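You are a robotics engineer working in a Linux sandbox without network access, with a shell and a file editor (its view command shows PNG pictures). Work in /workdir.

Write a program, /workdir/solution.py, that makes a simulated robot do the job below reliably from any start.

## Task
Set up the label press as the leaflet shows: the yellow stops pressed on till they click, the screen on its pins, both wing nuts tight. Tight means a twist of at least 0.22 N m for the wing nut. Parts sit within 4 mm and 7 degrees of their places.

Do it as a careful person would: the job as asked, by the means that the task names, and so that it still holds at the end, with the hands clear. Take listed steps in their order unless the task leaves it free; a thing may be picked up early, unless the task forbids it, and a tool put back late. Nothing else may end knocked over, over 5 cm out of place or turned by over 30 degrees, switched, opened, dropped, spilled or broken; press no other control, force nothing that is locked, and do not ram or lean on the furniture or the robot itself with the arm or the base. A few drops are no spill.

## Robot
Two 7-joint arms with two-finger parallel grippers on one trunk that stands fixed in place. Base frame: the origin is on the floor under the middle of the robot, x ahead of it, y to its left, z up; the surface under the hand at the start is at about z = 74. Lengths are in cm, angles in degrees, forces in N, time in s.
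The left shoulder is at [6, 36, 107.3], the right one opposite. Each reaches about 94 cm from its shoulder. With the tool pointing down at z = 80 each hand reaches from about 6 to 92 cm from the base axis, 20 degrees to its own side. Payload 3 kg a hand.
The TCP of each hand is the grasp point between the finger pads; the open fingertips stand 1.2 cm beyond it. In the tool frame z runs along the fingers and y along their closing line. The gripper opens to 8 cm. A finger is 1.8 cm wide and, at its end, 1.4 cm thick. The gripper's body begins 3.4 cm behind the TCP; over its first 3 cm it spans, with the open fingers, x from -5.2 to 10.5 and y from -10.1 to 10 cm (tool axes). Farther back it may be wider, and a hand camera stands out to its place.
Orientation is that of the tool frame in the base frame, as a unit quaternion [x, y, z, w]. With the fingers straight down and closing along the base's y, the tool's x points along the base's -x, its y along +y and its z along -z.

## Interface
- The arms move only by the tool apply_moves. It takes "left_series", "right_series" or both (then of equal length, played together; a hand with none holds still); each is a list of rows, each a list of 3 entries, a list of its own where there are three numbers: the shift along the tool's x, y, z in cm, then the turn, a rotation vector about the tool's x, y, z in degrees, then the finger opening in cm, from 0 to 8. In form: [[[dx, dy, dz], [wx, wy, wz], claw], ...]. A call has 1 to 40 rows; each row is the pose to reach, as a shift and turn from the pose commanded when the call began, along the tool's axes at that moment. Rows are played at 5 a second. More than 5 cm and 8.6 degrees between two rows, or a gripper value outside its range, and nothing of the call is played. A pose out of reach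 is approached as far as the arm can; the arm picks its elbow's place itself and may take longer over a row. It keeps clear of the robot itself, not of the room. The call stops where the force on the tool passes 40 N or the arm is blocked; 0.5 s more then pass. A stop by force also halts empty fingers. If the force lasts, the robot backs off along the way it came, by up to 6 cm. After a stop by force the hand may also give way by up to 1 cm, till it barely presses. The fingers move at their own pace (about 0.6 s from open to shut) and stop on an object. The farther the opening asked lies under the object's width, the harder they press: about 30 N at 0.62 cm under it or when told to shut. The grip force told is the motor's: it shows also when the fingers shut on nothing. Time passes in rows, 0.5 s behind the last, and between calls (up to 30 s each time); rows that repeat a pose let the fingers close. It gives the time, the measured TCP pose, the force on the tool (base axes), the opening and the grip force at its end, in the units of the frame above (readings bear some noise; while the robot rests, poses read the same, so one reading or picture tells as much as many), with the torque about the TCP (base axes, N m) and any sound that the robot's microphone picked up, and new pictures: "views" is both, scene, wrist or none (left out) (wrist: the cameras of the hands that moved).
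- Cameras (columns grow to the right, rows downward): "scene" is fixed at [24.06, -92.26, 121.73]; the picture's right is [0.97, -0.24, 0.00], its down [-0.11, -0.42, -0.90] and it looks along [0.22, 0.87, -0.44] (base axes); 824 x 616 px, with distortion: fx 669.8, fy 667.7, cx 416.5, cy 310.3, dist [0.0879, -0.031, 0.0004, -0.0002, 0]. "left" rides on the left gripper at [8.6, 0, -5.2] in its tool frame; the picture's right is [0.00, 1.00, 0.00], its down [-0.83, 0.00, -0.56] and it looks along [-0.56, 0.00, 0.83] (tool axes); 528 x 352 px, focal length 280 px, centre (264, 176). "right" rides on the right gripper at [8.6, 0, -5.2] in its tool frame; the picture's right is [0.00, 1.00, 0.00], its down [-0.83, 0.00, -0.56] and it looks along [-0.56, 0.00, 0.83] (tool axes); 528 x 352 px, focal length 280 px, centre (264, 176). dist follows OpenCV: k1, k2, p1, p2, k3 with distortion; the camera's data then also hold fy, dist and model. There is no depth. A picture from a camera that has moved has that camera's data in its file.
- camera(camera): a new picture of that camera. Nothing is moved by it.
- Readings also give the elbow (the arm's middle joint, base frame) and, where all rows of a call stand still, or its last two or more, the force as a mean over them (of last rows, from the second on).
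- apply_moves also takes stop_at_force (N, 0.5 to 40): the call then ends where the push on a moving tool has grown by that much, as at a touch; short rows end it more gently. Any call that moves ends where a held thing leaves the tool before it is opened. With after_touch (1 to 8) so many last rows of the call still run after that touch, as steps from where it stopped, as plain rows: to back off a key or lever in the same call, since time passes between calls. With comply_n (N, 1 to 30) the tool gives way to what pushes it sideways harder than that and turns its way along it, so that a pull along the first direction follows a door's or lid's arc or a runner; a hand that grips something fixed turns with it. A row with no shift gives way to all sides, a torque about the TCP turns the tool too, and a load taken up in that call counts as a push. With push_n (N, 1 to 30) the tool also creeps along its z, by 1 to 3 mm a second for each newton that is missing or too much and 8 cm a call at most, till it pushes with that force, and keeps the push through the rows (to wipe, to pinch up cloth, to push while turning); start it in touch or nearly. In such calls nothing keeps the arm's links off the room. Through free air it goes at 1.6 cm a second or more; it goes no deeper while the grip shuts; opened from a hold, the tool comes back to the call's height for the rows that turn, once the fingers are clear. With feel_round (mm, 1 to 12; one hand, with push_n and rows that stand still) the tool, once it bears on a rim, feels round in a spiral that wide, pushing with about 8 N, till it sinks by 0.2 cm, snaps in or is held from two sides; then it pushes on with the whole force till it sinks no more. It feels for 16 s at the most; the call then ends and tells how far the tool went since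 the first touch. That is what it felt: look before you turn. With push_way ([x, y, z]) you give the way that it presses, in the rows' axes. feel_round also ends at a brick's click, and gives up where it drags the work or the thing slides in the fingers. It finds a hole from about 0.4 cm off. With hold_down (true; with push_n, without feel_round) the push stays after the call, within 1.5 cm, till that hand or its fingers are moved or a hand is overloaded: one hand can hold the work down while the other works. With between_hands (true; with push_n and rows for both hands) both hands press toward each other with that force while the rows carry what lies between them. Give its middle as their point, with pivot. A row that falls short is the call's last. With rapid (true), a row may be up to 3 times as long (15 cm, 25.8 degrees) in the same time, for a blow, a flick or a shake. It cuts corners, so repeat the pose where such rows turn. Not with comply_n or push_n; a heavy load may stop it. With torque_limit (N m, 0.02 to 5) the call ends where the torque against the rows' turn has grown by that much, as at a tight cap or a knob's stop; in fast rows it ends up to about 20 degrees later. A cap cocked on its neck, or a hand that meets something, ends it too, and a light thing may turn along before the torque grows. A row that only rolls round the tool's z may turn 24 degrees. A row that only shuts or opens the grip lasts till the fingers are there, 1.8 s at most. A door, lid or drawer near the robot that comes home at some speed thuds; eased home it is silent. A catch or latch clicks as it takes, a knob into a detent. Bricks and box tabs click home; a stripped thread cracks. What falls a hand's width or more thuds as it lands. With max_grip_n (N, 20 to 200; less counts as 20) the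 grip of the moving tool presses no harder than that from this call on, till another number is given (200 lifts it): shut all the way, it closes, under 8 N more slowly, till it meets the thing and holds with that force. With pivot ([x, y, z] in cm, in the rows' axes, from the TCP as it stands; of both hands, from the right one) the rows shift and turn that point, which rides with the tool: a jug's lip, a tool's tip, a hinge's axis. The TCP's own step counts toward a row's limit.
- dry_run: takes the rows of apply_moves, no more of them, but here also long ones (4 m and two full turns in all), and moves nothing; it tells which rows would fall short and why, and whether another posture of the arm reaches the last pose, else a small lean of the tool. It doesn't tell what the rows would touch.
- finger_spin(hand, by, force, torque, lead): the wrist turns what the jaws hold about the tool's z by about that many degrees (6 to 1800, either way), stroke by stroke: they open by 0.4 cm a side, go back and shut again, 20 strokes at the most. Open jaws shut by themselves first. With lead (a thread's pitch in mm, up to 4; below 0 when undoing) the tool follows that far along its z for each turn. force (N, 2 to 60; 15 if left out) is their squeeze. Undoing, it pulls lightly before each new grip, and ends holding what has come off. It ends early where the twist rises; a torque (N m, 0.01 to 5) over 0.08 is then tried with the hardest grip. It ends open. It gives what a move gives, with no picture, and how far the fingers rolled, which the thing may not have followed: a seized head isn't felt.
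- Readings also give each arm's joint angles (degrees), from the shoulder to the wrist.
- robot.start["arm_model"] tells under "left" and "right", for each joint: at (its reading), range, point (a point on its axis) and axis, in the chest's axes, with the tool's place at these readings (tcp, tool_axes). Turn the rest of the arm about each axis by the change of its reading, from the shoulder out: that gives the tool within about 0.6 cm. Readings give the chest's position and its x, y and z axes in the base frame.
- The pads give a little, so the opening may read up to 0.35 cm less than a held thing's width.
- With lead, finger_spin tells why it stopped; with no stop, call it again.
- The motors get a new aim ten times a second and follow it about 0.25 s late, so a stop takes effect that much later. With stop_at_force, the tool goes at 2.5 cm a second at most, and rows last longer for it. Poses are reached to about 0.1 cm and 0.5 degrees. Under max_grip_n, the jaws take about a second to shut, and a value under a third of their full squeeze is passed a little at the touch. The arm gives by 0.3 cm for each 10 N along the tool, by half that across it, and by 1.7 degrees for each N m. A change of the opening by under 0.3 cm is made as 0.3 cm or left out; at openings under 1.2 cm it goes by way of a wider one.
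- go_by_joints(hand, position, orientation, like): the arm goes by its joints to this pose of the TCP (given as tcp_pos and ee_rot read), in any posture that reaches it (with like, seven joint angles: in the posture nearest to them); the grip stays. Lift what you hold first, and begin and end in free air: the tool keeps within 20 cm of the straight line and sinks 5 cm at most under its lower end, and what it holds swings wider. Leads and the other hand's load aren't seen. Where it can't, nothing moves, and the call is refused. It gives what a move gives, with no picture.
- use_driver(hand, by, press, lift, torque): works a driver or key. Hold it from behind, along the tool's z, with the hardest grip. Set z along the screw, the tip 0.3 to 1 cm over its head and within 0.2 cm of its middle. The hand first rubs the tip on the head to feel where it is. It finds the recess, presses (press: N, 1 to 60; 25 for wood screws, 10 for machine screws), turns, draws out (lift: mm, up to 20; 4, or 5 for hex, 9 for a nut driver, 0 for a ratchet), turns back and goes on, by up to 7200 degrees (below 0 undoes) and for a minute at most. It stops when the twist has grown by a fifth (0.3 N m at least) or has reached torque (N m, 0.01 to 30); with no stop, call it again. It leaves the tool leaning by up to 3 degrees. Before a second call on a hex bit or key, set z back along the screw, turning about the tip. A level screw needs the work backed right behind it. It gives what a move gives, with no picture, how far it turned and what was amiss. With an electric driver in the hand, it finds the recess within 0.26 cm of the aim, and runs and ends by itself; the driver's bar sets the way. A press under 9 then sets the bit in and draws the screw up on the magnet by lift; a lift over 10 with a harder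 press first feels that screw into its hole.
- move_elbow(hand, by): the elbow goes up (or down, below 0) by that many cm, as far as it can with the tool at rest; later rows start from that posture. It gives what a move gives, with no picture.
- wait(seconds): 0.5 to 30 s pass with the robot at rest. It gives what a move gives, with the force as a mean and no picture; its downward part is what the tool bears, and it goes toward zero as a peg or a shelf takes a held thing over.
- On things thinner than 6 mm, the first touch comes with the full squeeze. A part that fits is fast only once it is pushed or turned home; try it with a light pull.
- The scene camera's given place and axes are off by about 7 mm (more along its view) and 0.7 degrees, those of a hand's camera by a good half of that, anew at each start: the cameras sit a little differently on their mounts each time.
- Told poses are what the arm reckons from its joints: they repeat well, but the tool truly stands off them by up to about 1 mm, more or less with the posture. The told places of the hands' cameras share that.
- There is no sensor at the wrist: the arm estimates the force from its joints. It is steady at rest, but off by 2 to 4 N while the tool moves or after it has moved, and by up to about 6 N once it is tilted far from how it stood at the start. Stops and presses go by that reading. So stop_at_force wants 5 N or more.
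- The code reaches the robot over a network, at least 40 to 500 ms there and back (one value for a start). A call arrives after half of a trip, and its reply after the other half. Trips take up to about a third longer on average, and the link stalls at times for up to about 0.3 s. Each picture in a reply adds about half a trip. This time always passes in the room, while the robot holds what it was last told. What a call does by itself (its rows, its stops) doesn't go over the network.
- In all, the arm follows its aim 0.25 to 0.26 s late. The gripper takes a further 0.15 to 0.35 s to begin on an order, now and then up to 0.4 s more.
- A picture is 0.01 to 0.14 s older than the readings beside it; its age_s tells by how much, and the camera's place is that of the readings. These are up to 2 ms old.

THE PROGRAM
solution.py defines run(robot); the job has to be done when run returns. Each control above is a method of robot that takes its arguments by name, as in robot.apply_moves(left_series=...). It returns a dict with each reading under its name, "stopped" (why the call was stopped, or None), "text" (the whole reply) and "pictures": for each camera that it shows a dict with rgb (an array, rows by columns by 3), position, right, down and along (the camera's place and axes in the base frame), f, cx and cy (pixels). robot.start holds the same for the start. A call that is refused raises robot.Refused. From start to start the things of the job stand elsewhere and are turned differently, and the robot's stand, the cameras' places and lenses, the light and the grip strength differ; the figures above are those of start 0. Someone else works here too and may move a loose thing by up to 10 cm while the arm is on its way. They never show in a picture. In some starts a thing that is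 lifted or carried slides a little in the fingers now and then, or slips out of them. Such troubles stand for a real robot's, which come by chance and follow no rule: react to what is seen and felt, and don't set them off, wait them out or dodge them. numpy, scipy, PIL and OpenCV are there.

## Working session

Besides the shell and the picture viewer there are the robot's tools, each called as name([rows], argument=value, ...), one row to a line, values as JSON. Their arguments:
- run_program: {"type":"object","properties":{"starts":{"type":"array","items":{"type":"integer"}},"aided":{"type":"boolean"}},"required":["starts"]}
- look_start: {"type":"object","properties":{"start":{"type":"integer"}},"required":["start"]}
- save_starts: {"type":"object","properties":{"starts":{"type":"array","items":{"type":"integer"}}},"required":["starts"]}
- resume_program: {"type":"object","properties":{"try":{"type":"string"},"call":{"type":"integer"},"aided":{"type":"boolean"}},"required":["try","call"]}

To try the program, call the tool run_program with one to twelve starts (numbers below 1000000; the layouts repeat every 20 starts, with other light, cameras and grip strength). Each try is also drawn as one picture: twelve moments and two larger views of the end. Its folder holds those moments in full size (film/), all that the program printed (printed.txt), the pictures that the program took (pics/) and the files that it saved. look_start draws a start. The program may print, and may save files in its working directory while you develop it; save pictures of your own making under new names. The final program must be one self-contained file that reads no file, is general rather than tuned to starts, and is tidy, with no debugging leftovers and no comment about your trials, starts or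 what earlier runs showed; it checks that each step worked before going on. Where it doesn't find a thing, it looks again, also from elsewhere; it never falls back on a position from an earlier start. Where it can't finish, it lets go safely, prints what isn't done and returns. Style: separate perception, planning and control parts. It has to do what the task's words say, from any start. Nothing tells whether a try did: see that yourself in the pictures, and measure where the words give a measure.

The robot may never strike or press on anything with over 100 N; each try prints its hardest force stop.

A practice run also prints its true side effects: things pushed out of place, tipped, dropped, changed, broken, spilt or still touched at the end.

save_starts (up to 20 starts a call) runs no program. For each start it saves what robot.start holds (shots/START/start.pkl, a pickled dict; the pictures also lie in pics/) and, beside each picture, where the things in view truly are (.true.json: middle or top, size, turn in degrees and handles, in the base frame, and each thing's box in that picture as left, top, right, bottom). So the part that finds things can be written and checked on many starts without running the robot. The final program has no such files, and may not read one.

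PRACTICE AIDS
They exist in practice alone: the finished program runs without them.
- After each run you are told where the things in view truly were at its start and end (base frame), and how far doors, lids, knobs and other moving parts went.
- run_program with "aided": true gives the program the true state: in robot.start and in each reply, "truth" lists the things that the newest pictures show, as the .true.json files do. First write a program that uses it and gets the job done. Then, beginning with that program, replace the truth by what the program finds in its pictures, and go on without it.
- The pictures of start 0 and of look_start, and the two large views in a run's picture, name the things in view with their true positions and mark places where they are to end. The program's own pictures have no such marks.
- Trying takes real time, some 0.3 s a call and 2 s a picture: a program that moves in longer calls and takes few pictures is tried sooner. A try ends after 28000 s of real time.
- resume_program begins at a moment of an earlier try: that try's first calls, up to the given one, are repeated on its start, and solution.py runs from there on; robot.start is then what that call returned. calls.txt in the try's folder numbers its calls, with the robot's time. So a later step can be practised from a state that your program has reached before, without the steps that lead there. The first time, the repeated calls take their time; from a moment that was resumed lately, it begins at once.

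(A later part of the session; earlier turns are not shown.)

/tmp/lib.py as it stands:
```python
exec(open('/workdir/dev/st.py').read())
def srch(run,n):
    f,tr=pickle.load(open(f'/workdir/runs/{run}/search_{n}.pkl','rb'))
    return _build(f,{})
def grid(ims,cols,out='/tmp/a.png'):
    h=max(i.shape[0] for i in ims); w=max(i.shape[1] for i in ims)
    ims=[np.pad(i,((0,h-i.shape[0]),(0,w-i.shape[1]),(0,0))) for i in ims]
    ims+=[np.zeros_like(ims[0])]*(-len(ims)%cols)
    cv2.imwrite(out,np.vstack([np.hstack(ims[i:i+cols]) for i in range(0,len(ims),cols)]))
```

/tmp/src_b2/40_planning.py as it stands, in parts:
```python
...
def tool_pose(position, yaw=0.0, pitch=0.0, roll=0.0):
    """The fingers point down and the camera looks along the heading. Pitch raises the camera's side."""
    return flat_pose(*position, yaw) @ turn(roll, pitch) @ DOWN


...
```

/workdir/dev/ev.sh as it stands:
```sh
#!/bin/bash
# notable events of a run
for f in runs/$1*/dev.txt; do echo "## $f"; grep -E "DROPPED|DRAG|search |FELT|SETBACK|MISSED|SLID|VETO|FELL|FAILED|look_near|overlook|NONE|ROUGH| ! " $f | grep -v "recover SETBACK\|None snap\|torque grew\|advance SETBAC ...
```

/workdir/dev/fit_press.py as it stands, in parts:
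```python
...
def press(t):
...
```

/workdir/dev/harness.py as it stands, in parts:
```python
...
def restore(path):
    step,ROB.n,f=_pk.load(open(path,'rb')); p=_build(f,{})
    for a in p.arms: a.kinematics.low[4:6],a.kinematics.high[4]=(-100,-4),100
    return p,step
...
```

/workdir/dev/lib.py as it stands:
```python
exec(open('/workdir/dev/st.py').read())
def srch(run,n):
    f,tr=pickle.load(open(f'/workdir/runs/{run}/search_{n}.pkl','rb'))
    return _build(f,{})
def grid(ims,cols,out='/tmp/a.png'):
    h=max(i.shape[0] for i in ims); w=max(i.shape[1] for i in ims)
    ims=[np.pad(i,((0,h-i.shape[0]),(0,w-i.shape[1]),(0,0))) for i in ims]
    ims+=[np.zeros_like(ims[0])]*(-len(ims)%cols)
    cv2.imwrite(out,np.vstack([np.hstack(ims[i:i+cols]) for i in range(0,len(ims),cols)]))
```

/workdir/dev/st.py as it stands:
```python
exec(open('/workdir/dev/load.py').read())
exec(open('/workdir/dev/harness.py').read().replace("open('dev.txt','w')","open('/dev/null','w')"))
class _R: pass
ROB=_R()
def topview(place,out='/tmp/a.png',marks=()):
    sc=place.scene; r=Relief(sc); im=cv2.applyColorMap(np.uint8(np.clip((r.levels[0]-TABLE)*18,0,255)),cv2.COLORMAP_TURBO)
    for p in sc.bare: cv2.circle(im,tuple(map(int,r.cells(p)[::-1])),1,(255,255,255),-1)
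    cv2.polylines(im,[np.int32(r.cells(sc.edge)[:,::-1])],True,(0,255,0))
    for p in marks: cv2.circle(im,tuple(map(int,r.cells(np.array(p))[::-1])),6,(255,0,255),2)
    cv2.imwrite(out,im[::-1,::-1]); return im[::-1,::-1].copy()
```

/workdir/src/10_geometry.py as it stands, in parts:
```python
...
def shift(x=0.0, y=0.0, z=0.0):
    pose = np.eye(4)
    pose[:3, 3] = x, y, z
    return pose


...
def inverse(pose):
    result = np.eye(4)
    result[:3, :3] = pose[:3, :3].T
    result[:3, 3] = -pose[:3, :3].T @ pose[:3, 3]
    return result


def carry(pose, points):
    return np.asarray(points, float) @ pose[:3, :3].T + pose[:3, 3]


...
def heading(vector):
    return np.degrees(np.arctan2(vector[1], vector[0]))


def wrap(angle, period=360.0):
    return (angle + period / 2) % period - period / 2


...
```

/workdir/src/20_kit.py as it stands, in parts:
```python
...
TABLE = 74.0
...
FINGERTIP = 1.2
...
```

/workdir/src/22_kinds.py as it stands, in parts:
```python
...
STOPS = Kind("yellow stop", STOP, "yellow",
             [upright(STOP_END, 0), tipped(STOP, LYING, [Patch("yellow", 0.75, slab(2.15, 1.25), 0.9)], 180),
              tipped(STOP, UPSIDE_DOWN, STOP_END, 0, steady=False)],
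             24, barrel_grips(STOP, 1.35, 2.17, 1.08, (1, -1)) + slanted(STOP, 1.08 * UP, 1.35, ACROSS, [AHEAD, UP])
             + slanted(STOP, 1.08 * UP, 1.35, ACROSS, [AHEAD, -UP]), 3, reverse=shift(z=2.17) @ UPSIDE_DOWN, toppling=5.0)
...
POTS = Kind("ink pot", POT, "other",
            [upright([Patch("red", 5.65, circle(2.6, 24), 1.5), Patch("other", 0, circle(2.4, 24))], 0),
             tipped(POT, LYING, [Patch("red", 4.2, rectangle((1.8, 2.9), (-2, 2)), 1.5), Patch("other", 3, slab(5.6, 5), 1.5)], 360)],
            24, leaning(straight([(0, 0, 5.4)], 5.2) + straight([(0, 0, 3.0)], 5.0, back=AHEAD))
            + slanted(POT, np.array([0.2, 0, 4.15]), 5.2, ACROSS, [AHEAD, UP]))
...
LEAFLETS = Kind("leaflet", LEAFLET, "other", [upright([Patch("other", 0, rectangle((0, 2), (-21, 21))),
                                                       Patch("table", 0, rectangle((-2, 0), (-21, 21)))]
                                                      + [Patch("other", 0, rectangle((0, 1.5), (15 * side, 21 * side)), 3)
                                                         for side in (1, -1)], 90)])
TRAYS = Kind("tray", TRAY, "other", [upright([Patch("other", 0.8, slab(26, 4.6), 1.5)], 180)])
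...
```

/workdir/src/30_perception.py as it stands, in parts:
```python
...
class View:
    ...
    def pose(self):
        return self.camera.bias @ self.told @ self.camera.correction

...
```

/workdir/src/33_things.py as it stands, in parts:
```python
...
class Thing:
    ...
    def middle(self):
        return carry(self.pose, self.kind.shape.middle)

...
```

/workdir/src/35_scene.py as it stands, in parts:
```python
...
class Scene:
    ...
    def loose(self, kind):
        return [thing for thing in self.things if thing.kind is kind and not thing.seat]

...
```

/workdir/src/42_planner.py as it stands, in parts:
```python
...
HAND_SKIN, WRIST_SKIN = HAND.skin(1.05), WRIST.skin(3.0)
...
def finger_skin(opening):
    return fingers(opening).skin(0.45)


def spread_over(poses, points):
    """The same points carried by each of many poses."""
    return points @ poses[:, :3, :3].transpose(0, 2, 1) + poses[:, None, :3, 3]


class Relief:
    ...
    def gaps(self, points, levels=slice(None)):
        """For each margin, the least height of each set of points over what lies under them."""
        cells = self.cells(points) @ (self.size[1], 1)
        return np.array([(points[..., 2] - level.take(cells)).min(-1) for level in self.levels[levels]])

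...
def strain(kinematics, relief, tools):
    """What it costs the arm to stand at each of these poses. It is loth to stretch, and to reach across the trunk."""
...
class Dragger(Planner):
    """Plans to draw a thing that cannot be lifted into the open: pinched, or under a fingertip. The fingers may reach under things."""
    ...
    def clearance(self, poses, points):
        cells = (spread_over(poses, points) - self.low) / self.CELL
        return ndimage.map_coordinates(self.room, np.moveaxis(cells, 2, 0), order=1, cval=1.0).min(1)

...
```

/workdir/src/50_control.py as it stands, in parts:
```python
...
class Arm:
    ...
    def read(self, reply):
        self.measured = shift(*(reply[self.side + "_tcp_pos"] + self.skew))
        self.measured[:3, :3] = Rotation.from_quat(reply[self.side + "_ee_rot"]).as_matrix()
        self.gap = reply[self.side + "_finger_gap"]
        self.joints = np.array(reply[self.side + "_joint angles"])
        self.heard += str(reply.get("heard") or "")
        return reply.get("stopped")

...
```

```bash
cd /workdir; sed -i 's/torque grew\\|/torque grew\\|as much as was\\|/' dev/ev.sh; dev/ev.sh 033_start3 140 20; dev/ev.sh 033_start2 140 20; dev/ev.sh 033_start40 150 48
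```

```text
## runs/033_start37/dev.txt
[29] overlook
[148] next_transfer yellow stop  ROUGH left [34.7 -9.6 75.3] yaw 0 pitch 0 c13 -> [34.1 -7.  75.3] yaw 180 pitch 0 c13 
[170] recheck SETBACK the yellow stop is not where it was
[170] take SETBACK the yellow stop is not where it was
[174] look_near yellow stop [33.06 -7.06 74.68] True [array([34.56,  1.64, 74.68])]
[291] insert MISSED
[296] insert MISSED
[296] mount SETBACK the screen does not go into its place
[310] has_slid SLID
[310] mount SETBACK the screen has slid in the fingers
[328] has_slid SLID
[328] mount SETBACK the screen has slid in the fingers
[520] recheck SETBACK the wing nut is not where it was
[520] take SETBACK the wing nut is not where it was
[526] look_near wing nut [ 68.96 -28.17  75.07] True [array([ 69.36, -26.99,  74.63])]
## runs/033_start38/dev.txt
[29] overlook
[86]   ! apply_moves stopped in row 3 (right hand): it sank and bears again, or is held from two sides; the commanded pose is now the measur
[86] enter FELT [ 0.01 -0.09]
[497]   ! apply_moves stopped in row 1 (left hand): the held thing left the tool; the commanded pose is now the measured one 
[507]   ! apply_moves stopped in row 1 (left hand): the force on the tool passed its limit at 40 N (the readings are from after the stop); t
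[510] take SETBACK the counterweight is not where it was
[517] look_near counterweight [ 42.06 -19.82  74.37] True [array([37.62, 23.64, 74.6 ]), array([ 41.82, -19.76,  74.6 ])]
## runs/033_start28/dev.txt
[29] overlook
[110]   ! apply_moves stopped in row 12 (right hand): the held thing left the tool; the commanded pose is now the measured one 
[110] right FELL SHORT at [ 50.3 -23.5  79.3] yaw 72 pitch 17 goal [ 54.6 -27.1  82. ] yaw 60 pitch 53 20 joints [ 54.  26. -32. 137.   2.  
[111] set_down SETBACK the yellow stop is not where it was
[115] look_near yellow stop [ 50.28 -23.49  75.  ] True [array([ 83.75, -26.  ,  74.68]), array([ 47.45, -28.72,  74.68])]
[149]   ! apply_moves stopped in row 3 (right hand): it sank and bears again, or is held from two sides; the commanded pose is now the measu
[149] enter FELT [ 0.2  -0.15]
[182]   ! apply_moves stopped in row 3 (right hand): it sank and bears again, or is held from two sides; the commanded pose is now the measu
[182] enter FELT [0.08 0.02]
[188] recheck SETBACK the platen is not where it was
[188] take SETBACK the platen is not where it was
[192] look_near platen [79.27 45.69 75.  ] True [array([73.74, 41.15, 75.  ])]
[201] has_slid SLID
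[201] mount SETBACK the platen has slid in the fingers
[242]   ! apply_moves stopped in row 3 (right hand): it sank and bears again, or is held from two sides; the commanded pose is now the measu
[242] enter FELT [-0.05 -0.03]
[261]   ! apply_moves stopped in row 3 (right hand): it sank and bears again, or is held from two sides; the commanded pose is now the measu
[261] enter FELT [0.03 0.01]
[274]   ! apply_moves stopped in row 4 (left hand): the held thing left the tool; the commanded pose is now the measured one 
[274] left FELL SHORT at [57.9 35.9 83.7] yaw -32 pitch 0 goal [52.1 -4.4 86.8] yaw -180 pitch 0 30 joints [-14.  19.  13. 133.  -9.  28. -2
## runs/033_start40/dev.txt
[29] overlook
[137] take SETBACK the yellow stop is not where it was
[142] look_near yellow stop [ 29.63 -13.35  74.59] True [array([58.45, -4.49, 74.68]), array([29.48, -7.22, 74.68])]
[142] next_transfer yellow stop  ROUGH left [29.5 -7.2 75.3] yaw 0 pitch 0 c4 -> [65.9 22.9 75.3] yaw -60 pitch 0 c1 
[151]   ! apply_moves stopped in row 12 (left hand): the held thing left the tool; the commanded pose is now the measured one 
[151] left FELL SHORT at [47.3  7.4 82.9] yaw -30 pitch 0 goal [65.9 22.9 81.3] yaw -60 pitch -0 22 joints [ 66.  21. -29. 136.  22.  28. -11.] [ 35. 
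[152] set_down SETBACK the yellow stop is not where it was
[160] look_near yellow stop [47.3   7.44 75.  ] True [array([58.45, -4.49, 74.68]), array([48.11,  4.91, 76.58])]
[190] next_transfer yellow stop DRAG TOUCH right [60.1 -1.6 78.7] yaw -0 pitch 20 c43 -> [62.4 -0.7 78.7] yaw -0 pitch 20 c43 
[199] look_near yellow stop [60.76 -3.53 74.68] True [array([58.65, -3.56, 74.68])]
[199] next_transfer yellow stop DRAG TOUCH left [60.1 -0.8 78.6] yaw -0 pitch 20 c46 -> [62.4 -1.8 78.6] yaw -0 pitch 20 c46 
[203] left FELL SHORT at [61.2 -3.2 85.9] yaw 0 pitch 18 goal [61.5 -3.1 85.9] yaw 0 pitch 20 34 joints [ 40.  75.  -1.  28. -13. 112.  38.] [ 40.  75
[203] next_transfer yellow stop DRAG TOUCH right [60.1 -0.8 78.6] yaw -0 pitch 20 c46 -> [62.4 -1.8 78.6] yaw -0 pitch 20 c46 
[215] look_near yellow stop [60.96 -4.51 74.68] True [array([58.44, -2.7 , 74.68])]
[215] next_transfer NONE
[242] overlook
[242] next_transfer yellow stop DRAG TOUCH left [60.6 -5.1 78.5] yaw 0 pitch 20 c47 -> [62.4 -3.4 78.5] yaw 0 pitch 20 c47 
[260] look_near yellow stop [60.15 -0.94 74.68] False []
[287] overlook
[317] recheck SETBACK the yellow stop is not where it was
[317] take SETBACK the yellow stop is not where it was
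[327] look_near yellow stop [65.85 22.92 75.09] True [array([65.23, 20.  , 74.75])]
[346] recheck SETBACK the yellow stop is not where it was
[356] look_near yellow stop [63.64 34.87 74.67] True [array([64.2 , 35.26, 75.19])]
[365] take SETBACK the yellow stop is not where it was
[377] look_near yellow stop [64.04 35.3  75.22] True [array([66.08, 30.69, 74.87])]
[392] recheck SETBACK the yellow stop is not where it was
[392] take SETBACK the yellow stop is not where it was
[402] look_near yellow stop [63.79 34.93 74.67] True [array([64.19, 34.81, 75.12])]
[404] recheck SETBACK the yellow stop is not where it was
[404] take SETBACK the yellow stop is not where it was
[414] look_near yellow stop [64.19 34.81 75.12] True [array([63.76, 35.02, 74.68])]
[418] recheck SETBACK the yellow stop is not where it was
[418] take SETBACK the yellow stop is not where it was
[428] look_near yellow stop [63.76 35.02 74.68] True [array([63.84, 35.06, 74.68])]
[456] recheck SETBACK the yellow stop is not where it was
[466] look_near yellow stop [63.78 34.96 75.09] True [array([62.66, 34.61, 75.1 ])]
[468] recheck SETBACK the yellow stop is not where it was
[468] take SETBACK the yellow stop is not where it was
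[479] look_near yellow stop [62.66 34.61 75.1 ] True [array([62.67, 34.58, 75.12])]
[519] recheck SETBACK the yellow stop is not where it was
[519] take SETBACK the yellow stop is not where it was
[529] look_near yellow stop [64.1  34.86 75.09] True [array([62.72, 35.46, 75.09])]
[568] recheck SETBACK the yellow stop is not where it was
[568] take SETBACK the yellow stop is not where it was
[578] look_near yellow stop [63.96 34.89 75.09] True [array([62.8 , 34.62, 74.68])]
[587] take SETBACK the yellow stop is not where it was
[597] look_near yellow stop [62.77 34.41 74.71] True [array([61.21, 34.21, 74.68])]
```

View /workdir/runs/033_start37/film.png

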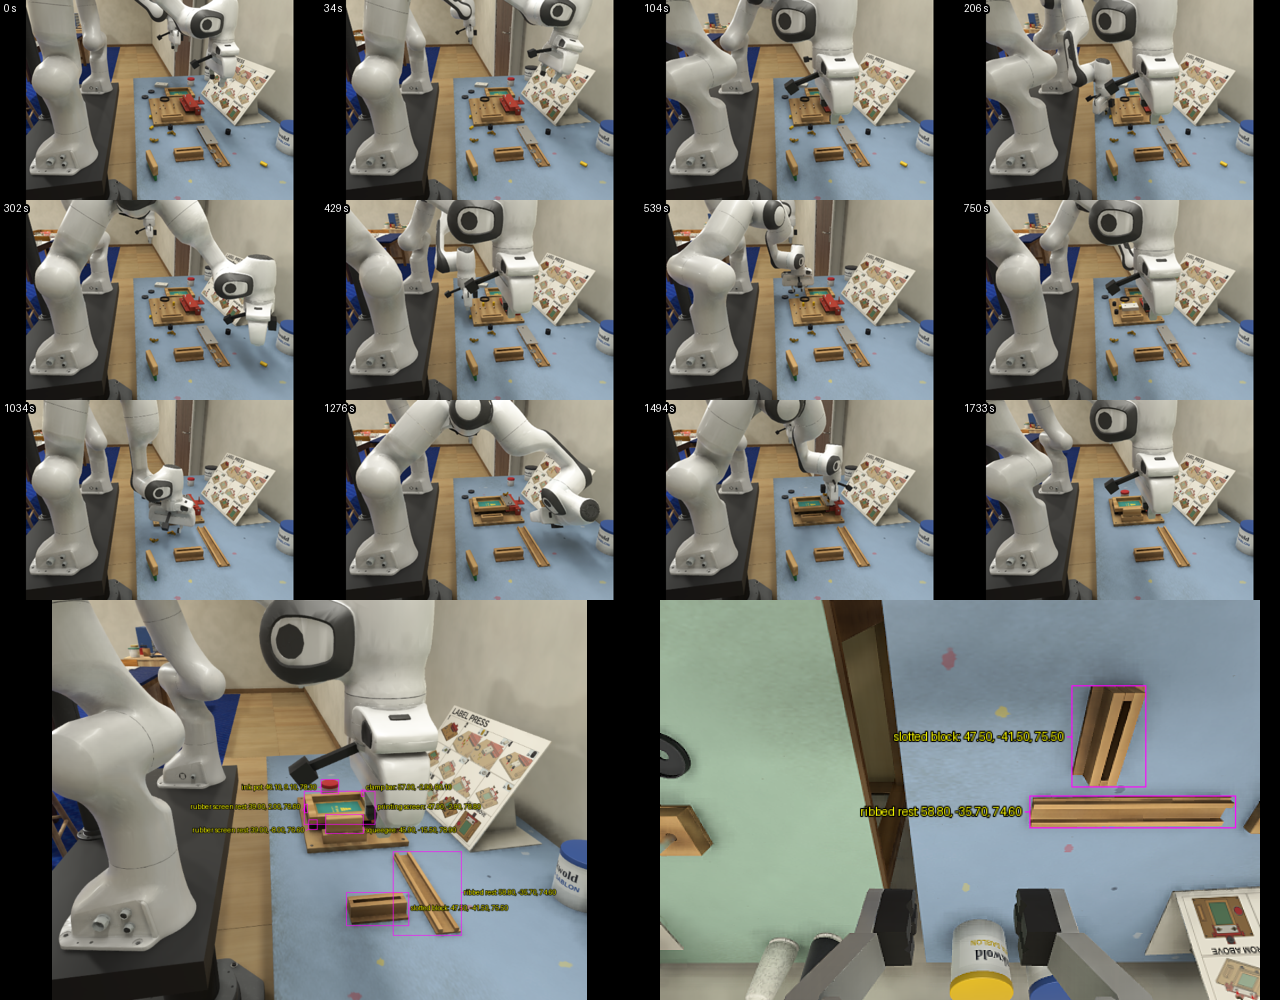

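```bash
cd /workdir; ls runs/033_start40/*.pkl; cat > /tmp/v.py <<'EOF'
exec(open('/workdir/dev/lib.py').read())
place,_=restore('/workdir/runs/033_start40/state_54.pkl'); sc=place.scene
th=[t for t in sc.loose(STOPS) if t.middle[0]>50][0]; print(th.pose.round(2),sc.press[:3,3],[(t.kind.name,t.pose[:2,3].round(1),round(heading(t.pose[:,0]))) for t in sc.things if t.kind in(LEAFLETS,TRAYS,POTS)], [c.corners[:,:2].min(0) for c,_ in sc.clutter])
D=Dragger(sc,place.arms,th); tip=shift(z=FINGERTIP)
ax=heading(th.pose[:,2]); ax=wrap(ax,180)
for pitch in (22,30,35,40,45,50,55):
  o=[]
  for sgn in (1,-1):
    best=(-9,)
    for dy,along in itertools.product((-30,-15,0,15),(0.5,0.8,1.1,1.4,1.7)):
        yaw=ax+dy+(180 if sgn>0 else 0)
        c=th.middle+along*np.array([np.cos(np.radians(ax)),np.sin(np.radians(ax)),0])
        T=tool_pose((c[0],c[1],TABLE+.1+.9*np.sin(np.radians(pitch))),yaw,sgn*pitch)@inverse(tip)
        pts=carry(inverse(T)@th.pose,STOPS.skin); dep=np.minimum(.9-abs(pts[:,0]),FINGERTIP-pts[:,2]); held=pts[dep>.2]
        if len(held)==0 or np.ptp(held[:,1])<1.2: continue
        g=min(D.clearance((shift(z=.15)@T)[None],finger_skin(2.0))[0]+.0,9),D.clearance(T[None],HAND_SKIN)[0],D.relief.gaps(spread_over(T[None],WRIST_SKIN))[1,0]
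        best=max(best,(min(g[0]+.1,g[1]-.25),dy,along,np.round(g,2).tolist(),[round(strain(a.kinematics,D.relief,T[None])[0],0) for a in place.arms],T[:3,2].round(1).tolist()))
    print(pitch*sgn,best)
EOF
python3 /tmp/v.py
```

```text
runs/033_start40/fits.pkl
runs/033_start40/state_131.pkl
runs/033_start40/state_190.pkl
runs/033_start40/state_54.pkl
[[ 0.   -0.27  0.96 57.41]
 [ 0.    0.96  0.27 -4.79]
 [-1.    0.    0.   74.68]
 [ 0.    0.    0.    1.  ]] [41.9  -3.06 74.  ] [('leaflet', array([66.5, -5.9]), 3), ('tray', array([ 60.6, -31.8]), 88), ('ink pot', array([59.7, 12. ]), 0)] [array([78.4 , 40.44]), array([ 78.4 , -46.06]), array([ 77.4 , -58.56]), array([ 89.9 , -71.06])]
22 (np.float64(-1.3416609235944243), -15, 1.7, [-0.2, -1.09, 2.88], [np.float64(5.0), np.float64(15.0)], [0.4, 0.0, -0.9])
-22 (np.float64(-0.6570194092762465), -15, 1.7, [-0.2, -0.41, 2.88], [np.float64(5.0), np.float64(15.0)], [0.4, 0.0, -0.9])
30 (np.float64(-1.3216910224383163), -15, 1.7, [-0.18, -1.07, 1.94], [np.float64(11.0), np.float64(inf)], [0.5, 0.0, -0.9])
-30 (np.float64(-0.8276429668116574), -15, 1.7, [-0.18, -0.58, 1.94], [np.float64(11.0), np.float64(inf)], [0.5, 0.0, -0.9])
35 (np.float64(-1.3323431865768744), 0, 1.7, [-0.59, -1.08, 0.01], [np.float64(1.0), np.float64(inf)], [0.6, 0.2, -0.8])
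-35 (np.float64(-1.064471296083373), -15, 1.7, [-0.19, -0.81, 1.28], [np.float64(14.0), np.float64(inf)], [0.6, 0.0, -0.8])
40 (np.float64(-1.330871843798092), 15, 0.5, [-1.08, -1.08, 0.57], [np.float64(0.0), np.float64(inf)], [0.6, 0.3, -0.8])
-40 (np.float64(-1.330871843798092), 15, 0.5, [-1.08, -1.08, 0.57], [np.float64(inf), np.float64(inf)], [0.6, 0.3, -0.8])
45 (np.float64(-1.2761282527577746), 15, 1.7, [-1.03, -1.03, -0.2], [np.float64(0.0), np.float64(inf)], [0.6, 0.4, -0.7])
-45 (np.float64(-1.246665470208344), 0, 1.7, [-0.83, -1.0, -1.43], [np.float64(inf), np.float64(inf)], [0.7, 0.2, -0.7])
50 (np.float64(-1.0708950814370408), -15, 0.5, [-1.0, -0.82, 0.64], [np.float64(inf), np.float64(inf)], [0.8, 0.0, -0.6])
-50 (np.float64(-1.214580347592872), -15, 1.7, [-0.38, -0.96, -0.24], [np.float64(inf), np.float64(inf)], [0.8, 0.0, -0.6])
55 (np.float64(-0.7988334632659403), -15, 1.1, [-0.72, -0.55, -0.14], [np.float64(inf), np.float64(inf)], [0.8, 0.0, -0.6])
-55 (np.float64(-1.2259013978569586), -15, 1.1, [-0.72, -0.98, -0.14], [np.float64(inf), np.float64(inf)], [0.8, 0.0, -0.6])
```

```bash
cd /workdir; sed -i 's/(180 if sgn>0 else 0)/(0 if sgn>0 else 180)/; s/print(pitch\*sgn,best)/print(pitch*sgn,str(best).replace("np.float64",""))/' /tmp/v.py; python3 /tmp/v.py | tail -14
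```

```text
22 ((-0.045563155734303806), -15, 1.4, [-0.15, 0.52, 4.69], [(0.0), (0.0)], [-0.4, -0.0, -0.9])
-22 ((-0.3129229037175619), -15, 1.4, [-0.15, -0.06, 4.69], [(0.0), (0.0)], [-0.4, -0.0, -0.9])
30 ((0.06367981536839323), -30, 1.1, [-0.04, 0.48, 1.47], [(inf), (inf)], [-0.5, 0.1, -0.9])
-30 ((-0.28766278864745004), -15, 0.8, [-0.16, -0.04, 0.73], [(inf), (inf)], [-0.5, -0.0, -0.9])
35 ((0.004142885879427682), -30, 0.8, [-0.02, 0.25, -3.01], [(inf), (inf)], [-0.6, 0.1, -0.8])
-35 ((-0.29635604751182365), -15, 0.5, [-0.14, -0.05, -3.78], [(inf), (inf)], [-0.6, -0.0, -0.8])
40 ((-0.3010749841864031), 0, 0.5, [-0.19, -0.05, -6.96], [(inf), (inf)], [-0.6, -0.2, -0.8])
-40 ((-1.0953576400598322), -15, 0.5, [-0.19, -0.85, -7.61], [(inf), (inf)], [-0.6, -0.0, -0.8])
45 ((-0.31418568702570593), -15, 0.8, [0.07, -0.06, -10.81], [(inf), (inf)], [-0.7, -0.0, -0.7])
-45 ((-1.2106601717798218), 15, 0.8, [-0.14, -0.96, -8.79], [(inf), (inf)], [-0.6, -0.4, -0.7])
50 ((-0.33643779402068874), -15, 0.5, [0.14, -0.09, -13.84], [(inf), (inf)], [-0.8, -0.0, -0.6])
-50 ((-1.214580347592872), 15, 0.8, [-0.16, -0.96, -12.4], [(inf), (inf)], [-0.7, -0.4, -0.6])
55 ((-0.37795994780241), -30, 0.5, [0.25, -0.13, -15.88], [(inf), (inf)], [-0.8, 0.2, -0.6])
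-55 ((-1.2259013978569586), 0, 0.8, [0.13, -0.98, -16.2], [(inf), (inf)], [-0.8, -0.2, -0.6])
```

```bash
cd /workdir && wc -l src/*.py && ls dev && cat src/35_scene.py
```

```text
    16 src/00_head.py
   185 src/10_geometry.py
    82 src/20_kit.py
   180 src/22_kinds.py
    23 src/24_seats.py
   210 src/30_perception.py
    98 src/32_detection.py
   130 src/33_things.py
    40 src/34_calibration.py
   157 src/35_scene.py
    24 src/36_in_hand.py
   104 src/40_planning.py
   363 src/42_planner.py
    36 src/44_routes.py
   155 src/50_control.py
   162 src/52_job.py
   321 src/54_fitter.py
    18 src/58_run.py
  2304 total
__pycache__
bench.py
build.py
calib.pkl
ed.py
edge0.py
ev.sh
explore_lib.py
fit_press.py
fit_press2.py
handeye.py
harness.py
lib.py
load.py
mode.txt
mont.py
offplan.py
prep.py
regress.py
show.sh
st.py
tri.py
x_drag.py
x_drop.py
x_feel.py
x_hand.py
x_joint.py
x_nut.py
x_reach.py
x_run.py
x_survey.py


# ---- The whole table ----

def hole_evidence(views, shape, pose, blockers):
    """Above 0 where the views show the shape's holes, below 0 where they show none in their places."""
    total = 0.0
    for view, (x, y, z, radius) in itertools.product(views, shape.rims):
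        eye = view.pose[:3, 3]
        way = carry(inverse(pose), eye) - (x, y, z)
        facing = unit(way)[2] * np.sign(z - shape.middle[2])
        points = carry(pose, np.c_[np.vstack([circle(0.45 * radius, 8), circle(1.45 * radius, 8)]) + (x, y), np.full(16, z)])
        pixels, depths = view.project(points)
        if facing < 0.25 or not view.shows(pixels, depths, 2).all():
            continue
        if any(other.hides(carry(inverse(place), points), carry(inverse(place), eye)).any()
               for other, place in [(fingers(view.opening, 0.1), view.tool), *blockers]):
            continue
        light = np.log(ndimage.map_coordinates(view.rgb[..., 1].astype(np.float32), pixels.T[::-1], order=1) + 6)
        darkness = np.median(light[8:]) - light[:8].mean()
        total += (30 * facing / np.linalg.norm(way)) ** 2 * np.clip(darkness / 0.1 - 1, -1, 2)
    return total


def orient(thing, views, blockers):
    """Turns a thing round where its holes show at the other end."""
    shape, reverse = thing.kind.shape, thing.kind.reverse
    if reverse is not None:
        thing.certainty += hole_evidence(views, shape, thing.pose, blockers) - hole_evidence(views, shape, thing.pose @ reverse, blockers)
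        if thing.certainty < 0:
            thing.pose, thing.certainty = thing.pose @ reverse, -thing.certainty


class Scene:
    """The press, the table round it and the things on both."""

    ORDER = (LEAFLETS, SCREENS, BARS, TRAYS, WASHERS, BLOCKS, PLATENS, POTS, SQUEEGEES, WEIGHTS, RESTS, STOPS, NUTS)
    LEVELS = (0.4, 1.5, 2.6, 3.7, 4.7, 5.8, 6.8)
    SURE, CLEAR = 0.3, 0.55

    def __init__(self, press):
        self.press, self.things, self.clutter = press, [], []
        self.low, self.high = press[:2, 3] - (26, 68), press[:2, 3] + (52, 68)
        self.edge = rectangle(*zip(self.low, self.high))
        self.bare = np.zeros((0, 2))

    def forget(self, thing):
        self.things = [other for other in self.things if other is not thing]

    def rule_out(self, spot):
        """Notes that something unknown stands on the table here."""
        self.bare = self.bare[np.linalg.norm(self.bare - spot[:2], axis=1) > 10]

    def bodies(self, *left_out):
        return [(PRESS, self.press)] + [thing.body for thing in self.things if thing not in left_out]

    def loose(self, kind):
        return [thing for thing in self.things if thing.kind is kind and not thing.seat]

    def occupant(self, seat):
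        return next((thing for thing in self.things if thing.seat is seat), None)

    def neighbours(self, thing, reach):
        """The loose parts near a thing, the nearest first."""
        gaps = {other: np.linalg.norm(other.middle - thing.middle) - other.kind.shape.radius
                for other in self.things if other is not thing and other.kind.grips and not other.seat}
        return [other for other in sorted(gaps, key=gaps.get) if gaps[other] < reach]

    def missing(self, kind):
        return kind.count - sum(thing.kind is kind for thing in self.things)

    def is_new(self, thing):
        """False where a thing of its kind is known to be already."""
        return all(np.linalg.norm(thing.middle - other.middle) > 0.45 * thing.kind.shape.radius
                   for other in self.things if other.kind is thing.kind)

    def margin(self, point):
        """How far a point lies inside the table's edge."""
        return cv2.pointPolygonTest(self.edge.astype(np.float32), (float(point[0]), float(point[1])), True)

    def read_table(self, views):
        """The table's edge, and the points on it that have bare table all round."""
        chart = Chart(views, self.low, self.high, 0.5)
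        bare = (chart.layer("table", TABLE)[0] > 0.6).astype(np.uint8)
        labels = ndimage.label(cv2.morphologyEx(bare, cv2.MORPH_OPEN, np.ones((5, 5))))[0]
        table = labels == np.bincount(labels[labels > 0]).argmax()
        self.edge = cv2.convexHull(chart.points[table].astype(np.float32))[:, 0]
        table = cv2.morphologyEx(bare, cv2.MORPH_CLOSE, np.ones((7, 7)))
        self.bare = chart.points[::4, ::4][cv2.distanceTransform(table, cv2.DIST_L2, 3)[::4, ::4] * chart.cell > 3]

    def read_clutter(self, views):
        """Whatever else stands on the table, and all that lies beyond what was seen of it, as tall blocks."""
        chart = Chart(views, self.low, self.high, 0.5, self.bodies())
        filled = np.minimum(*[cv2.GaussianBlur(chart.layer("other", TABLE + height)[0], (0, 0), 2) for height in (0, 1)]) > 0.55
        chart.keep_within(self.edge, 1)
        filled = cv2.morphologyEx(np.uint8(filled & chart.allowed), cv2.MORPH_OPEN, np.ones((5, 7)))
        outlines = cv2.findContours(cv2.dilate(filled, np.ones((5, 5))), cv2.RETR_EXTERNAL, cv2.CHAIN_APPROX_SIMPLE)[0]
        polygons = [cv2.convexHull(outline)[:, 0] * chart.cell + self.low for outline in outlines]
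        polygons.append(rectangle((self.edge[:, 0].max() - 2, self.high[0] + 1), (self.low[1], self.high[1])))
        self.clutter = [(Shape([Prism(polygon, 0, 13)]), shift(z=TABLE)) for polygon in polygons]

    def chart(self, kind, views, low, high, blockers):
        chart = Chart(views, low, high, 0.5 if kind.shape.radius > 4 else 0.25, blockers)
        chart.keep_within(self.edge, kind.shape.radius / 4)
        return chart

    def on_table(self, kind, views, low, high):
        """Things of this kind that the views show on the table or the tray and that are not known yet, the likeliest first."""
        beneath = [thing for thing in self.things if (thing.kind, kind) in ((BARS, TRAYS), (TRAYS, WASHERS), (TRAYS, BARS))]
        chart = self.chart(kind, views, low, high, self.bodies(*beneath))
        found = find_things(chart, kind, [TABLE + height for height in kind.supports], self.bodies(), self.missing(kind))
        for thing in found:
            if kind is WASHERS and beneath and not thing.askew:
                thing.pose[:3, :3] = beneath[0].pose[:3, :3]
        return [thing for thing in found if all(shape.distance(carry(inverse(pose), thing.middle)) > 0 for shape, pose in self.bodies(*beneath))]

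    def on_others(self, kind, views, low, high):
        """Fits of a thing of this kind that has fallen onto the press or another part."""
        guesses = []
        for level in TABLE + np.array(self.LEVELS):
            higher = [(Shape([solid]), pose) for shape, pose in self.bodies() for solid in shape.solids
                      if shape is kind.shape or carry(pose, solid.corners)[:, 2].max() > level + 0.7]
            guesses += [guess for guess in likely_poses(self.chart(kind, views, low, high, higher), kind, level, 3)
                        if gap_to(self.bodies(), kind, guess[1]) < 1.2]
        found = [settle_freely(views_of(views, carry(pose, kind.shape.middle), 4), kind, pose, self.bodies())
                 for _, pose in sorted(guesses, key=lambda guess: -guess[0])[:16]]
        found = sorted(filter(self.is_new, found), key=lambda thing: -thing.quality)
        if found and found[0].quality > self.CLEAR:
            return found
        seat = next(seat for seat in SEATS if seat.kind is kind and not self.occupant(seat))
        cocked = [Thing(kind, shift(z=share * seat.guided) @ self.press @ seat.pose) for share in (0.1, 0.6)]
        best = max((tumble(views, thing, self.bodies()) for thing in found[:3] + cocked), key=lambda thing: thing.quality)
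        return found + [best, tumble(views, best, self.bodies())]

    def search(self, kind, views, around, reach):
        """The likeliest thing of this kind near a point, or None."""
        window = around[:2] - reach, around[:2] + reach
        found = self.on_table(kind, views, *window)
        if not found or found[0].quality < self.CLEAR:
            found += self.on_others(kind, views, *window)
        return max(filter(self.is_new, found), key=lambda thing: thing.quality - 0.1 * thing.askew, default=None)

    def add(self, thing, views):
        """True if the thing was seen well enough to count on it."""
        if thing and thing.quality > self.SURE and self.missing(thing.kind):
            orient(thing, views, self.bodies())
            self.things.append(thing)
        return thing in self.things

    def survey(self, views):
        """Finds everything anew that is not yet fitted."""
        self.things = [thing for thing in self.things if thing.seat]
        self.read_table(views)
        for kind in self.ORDER:
            for thing in self.on_table(kind, views, self.low, self.high) if self.missing(kind) else []:
                self.add(thing, views)
        self.read_clutter(views)
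```

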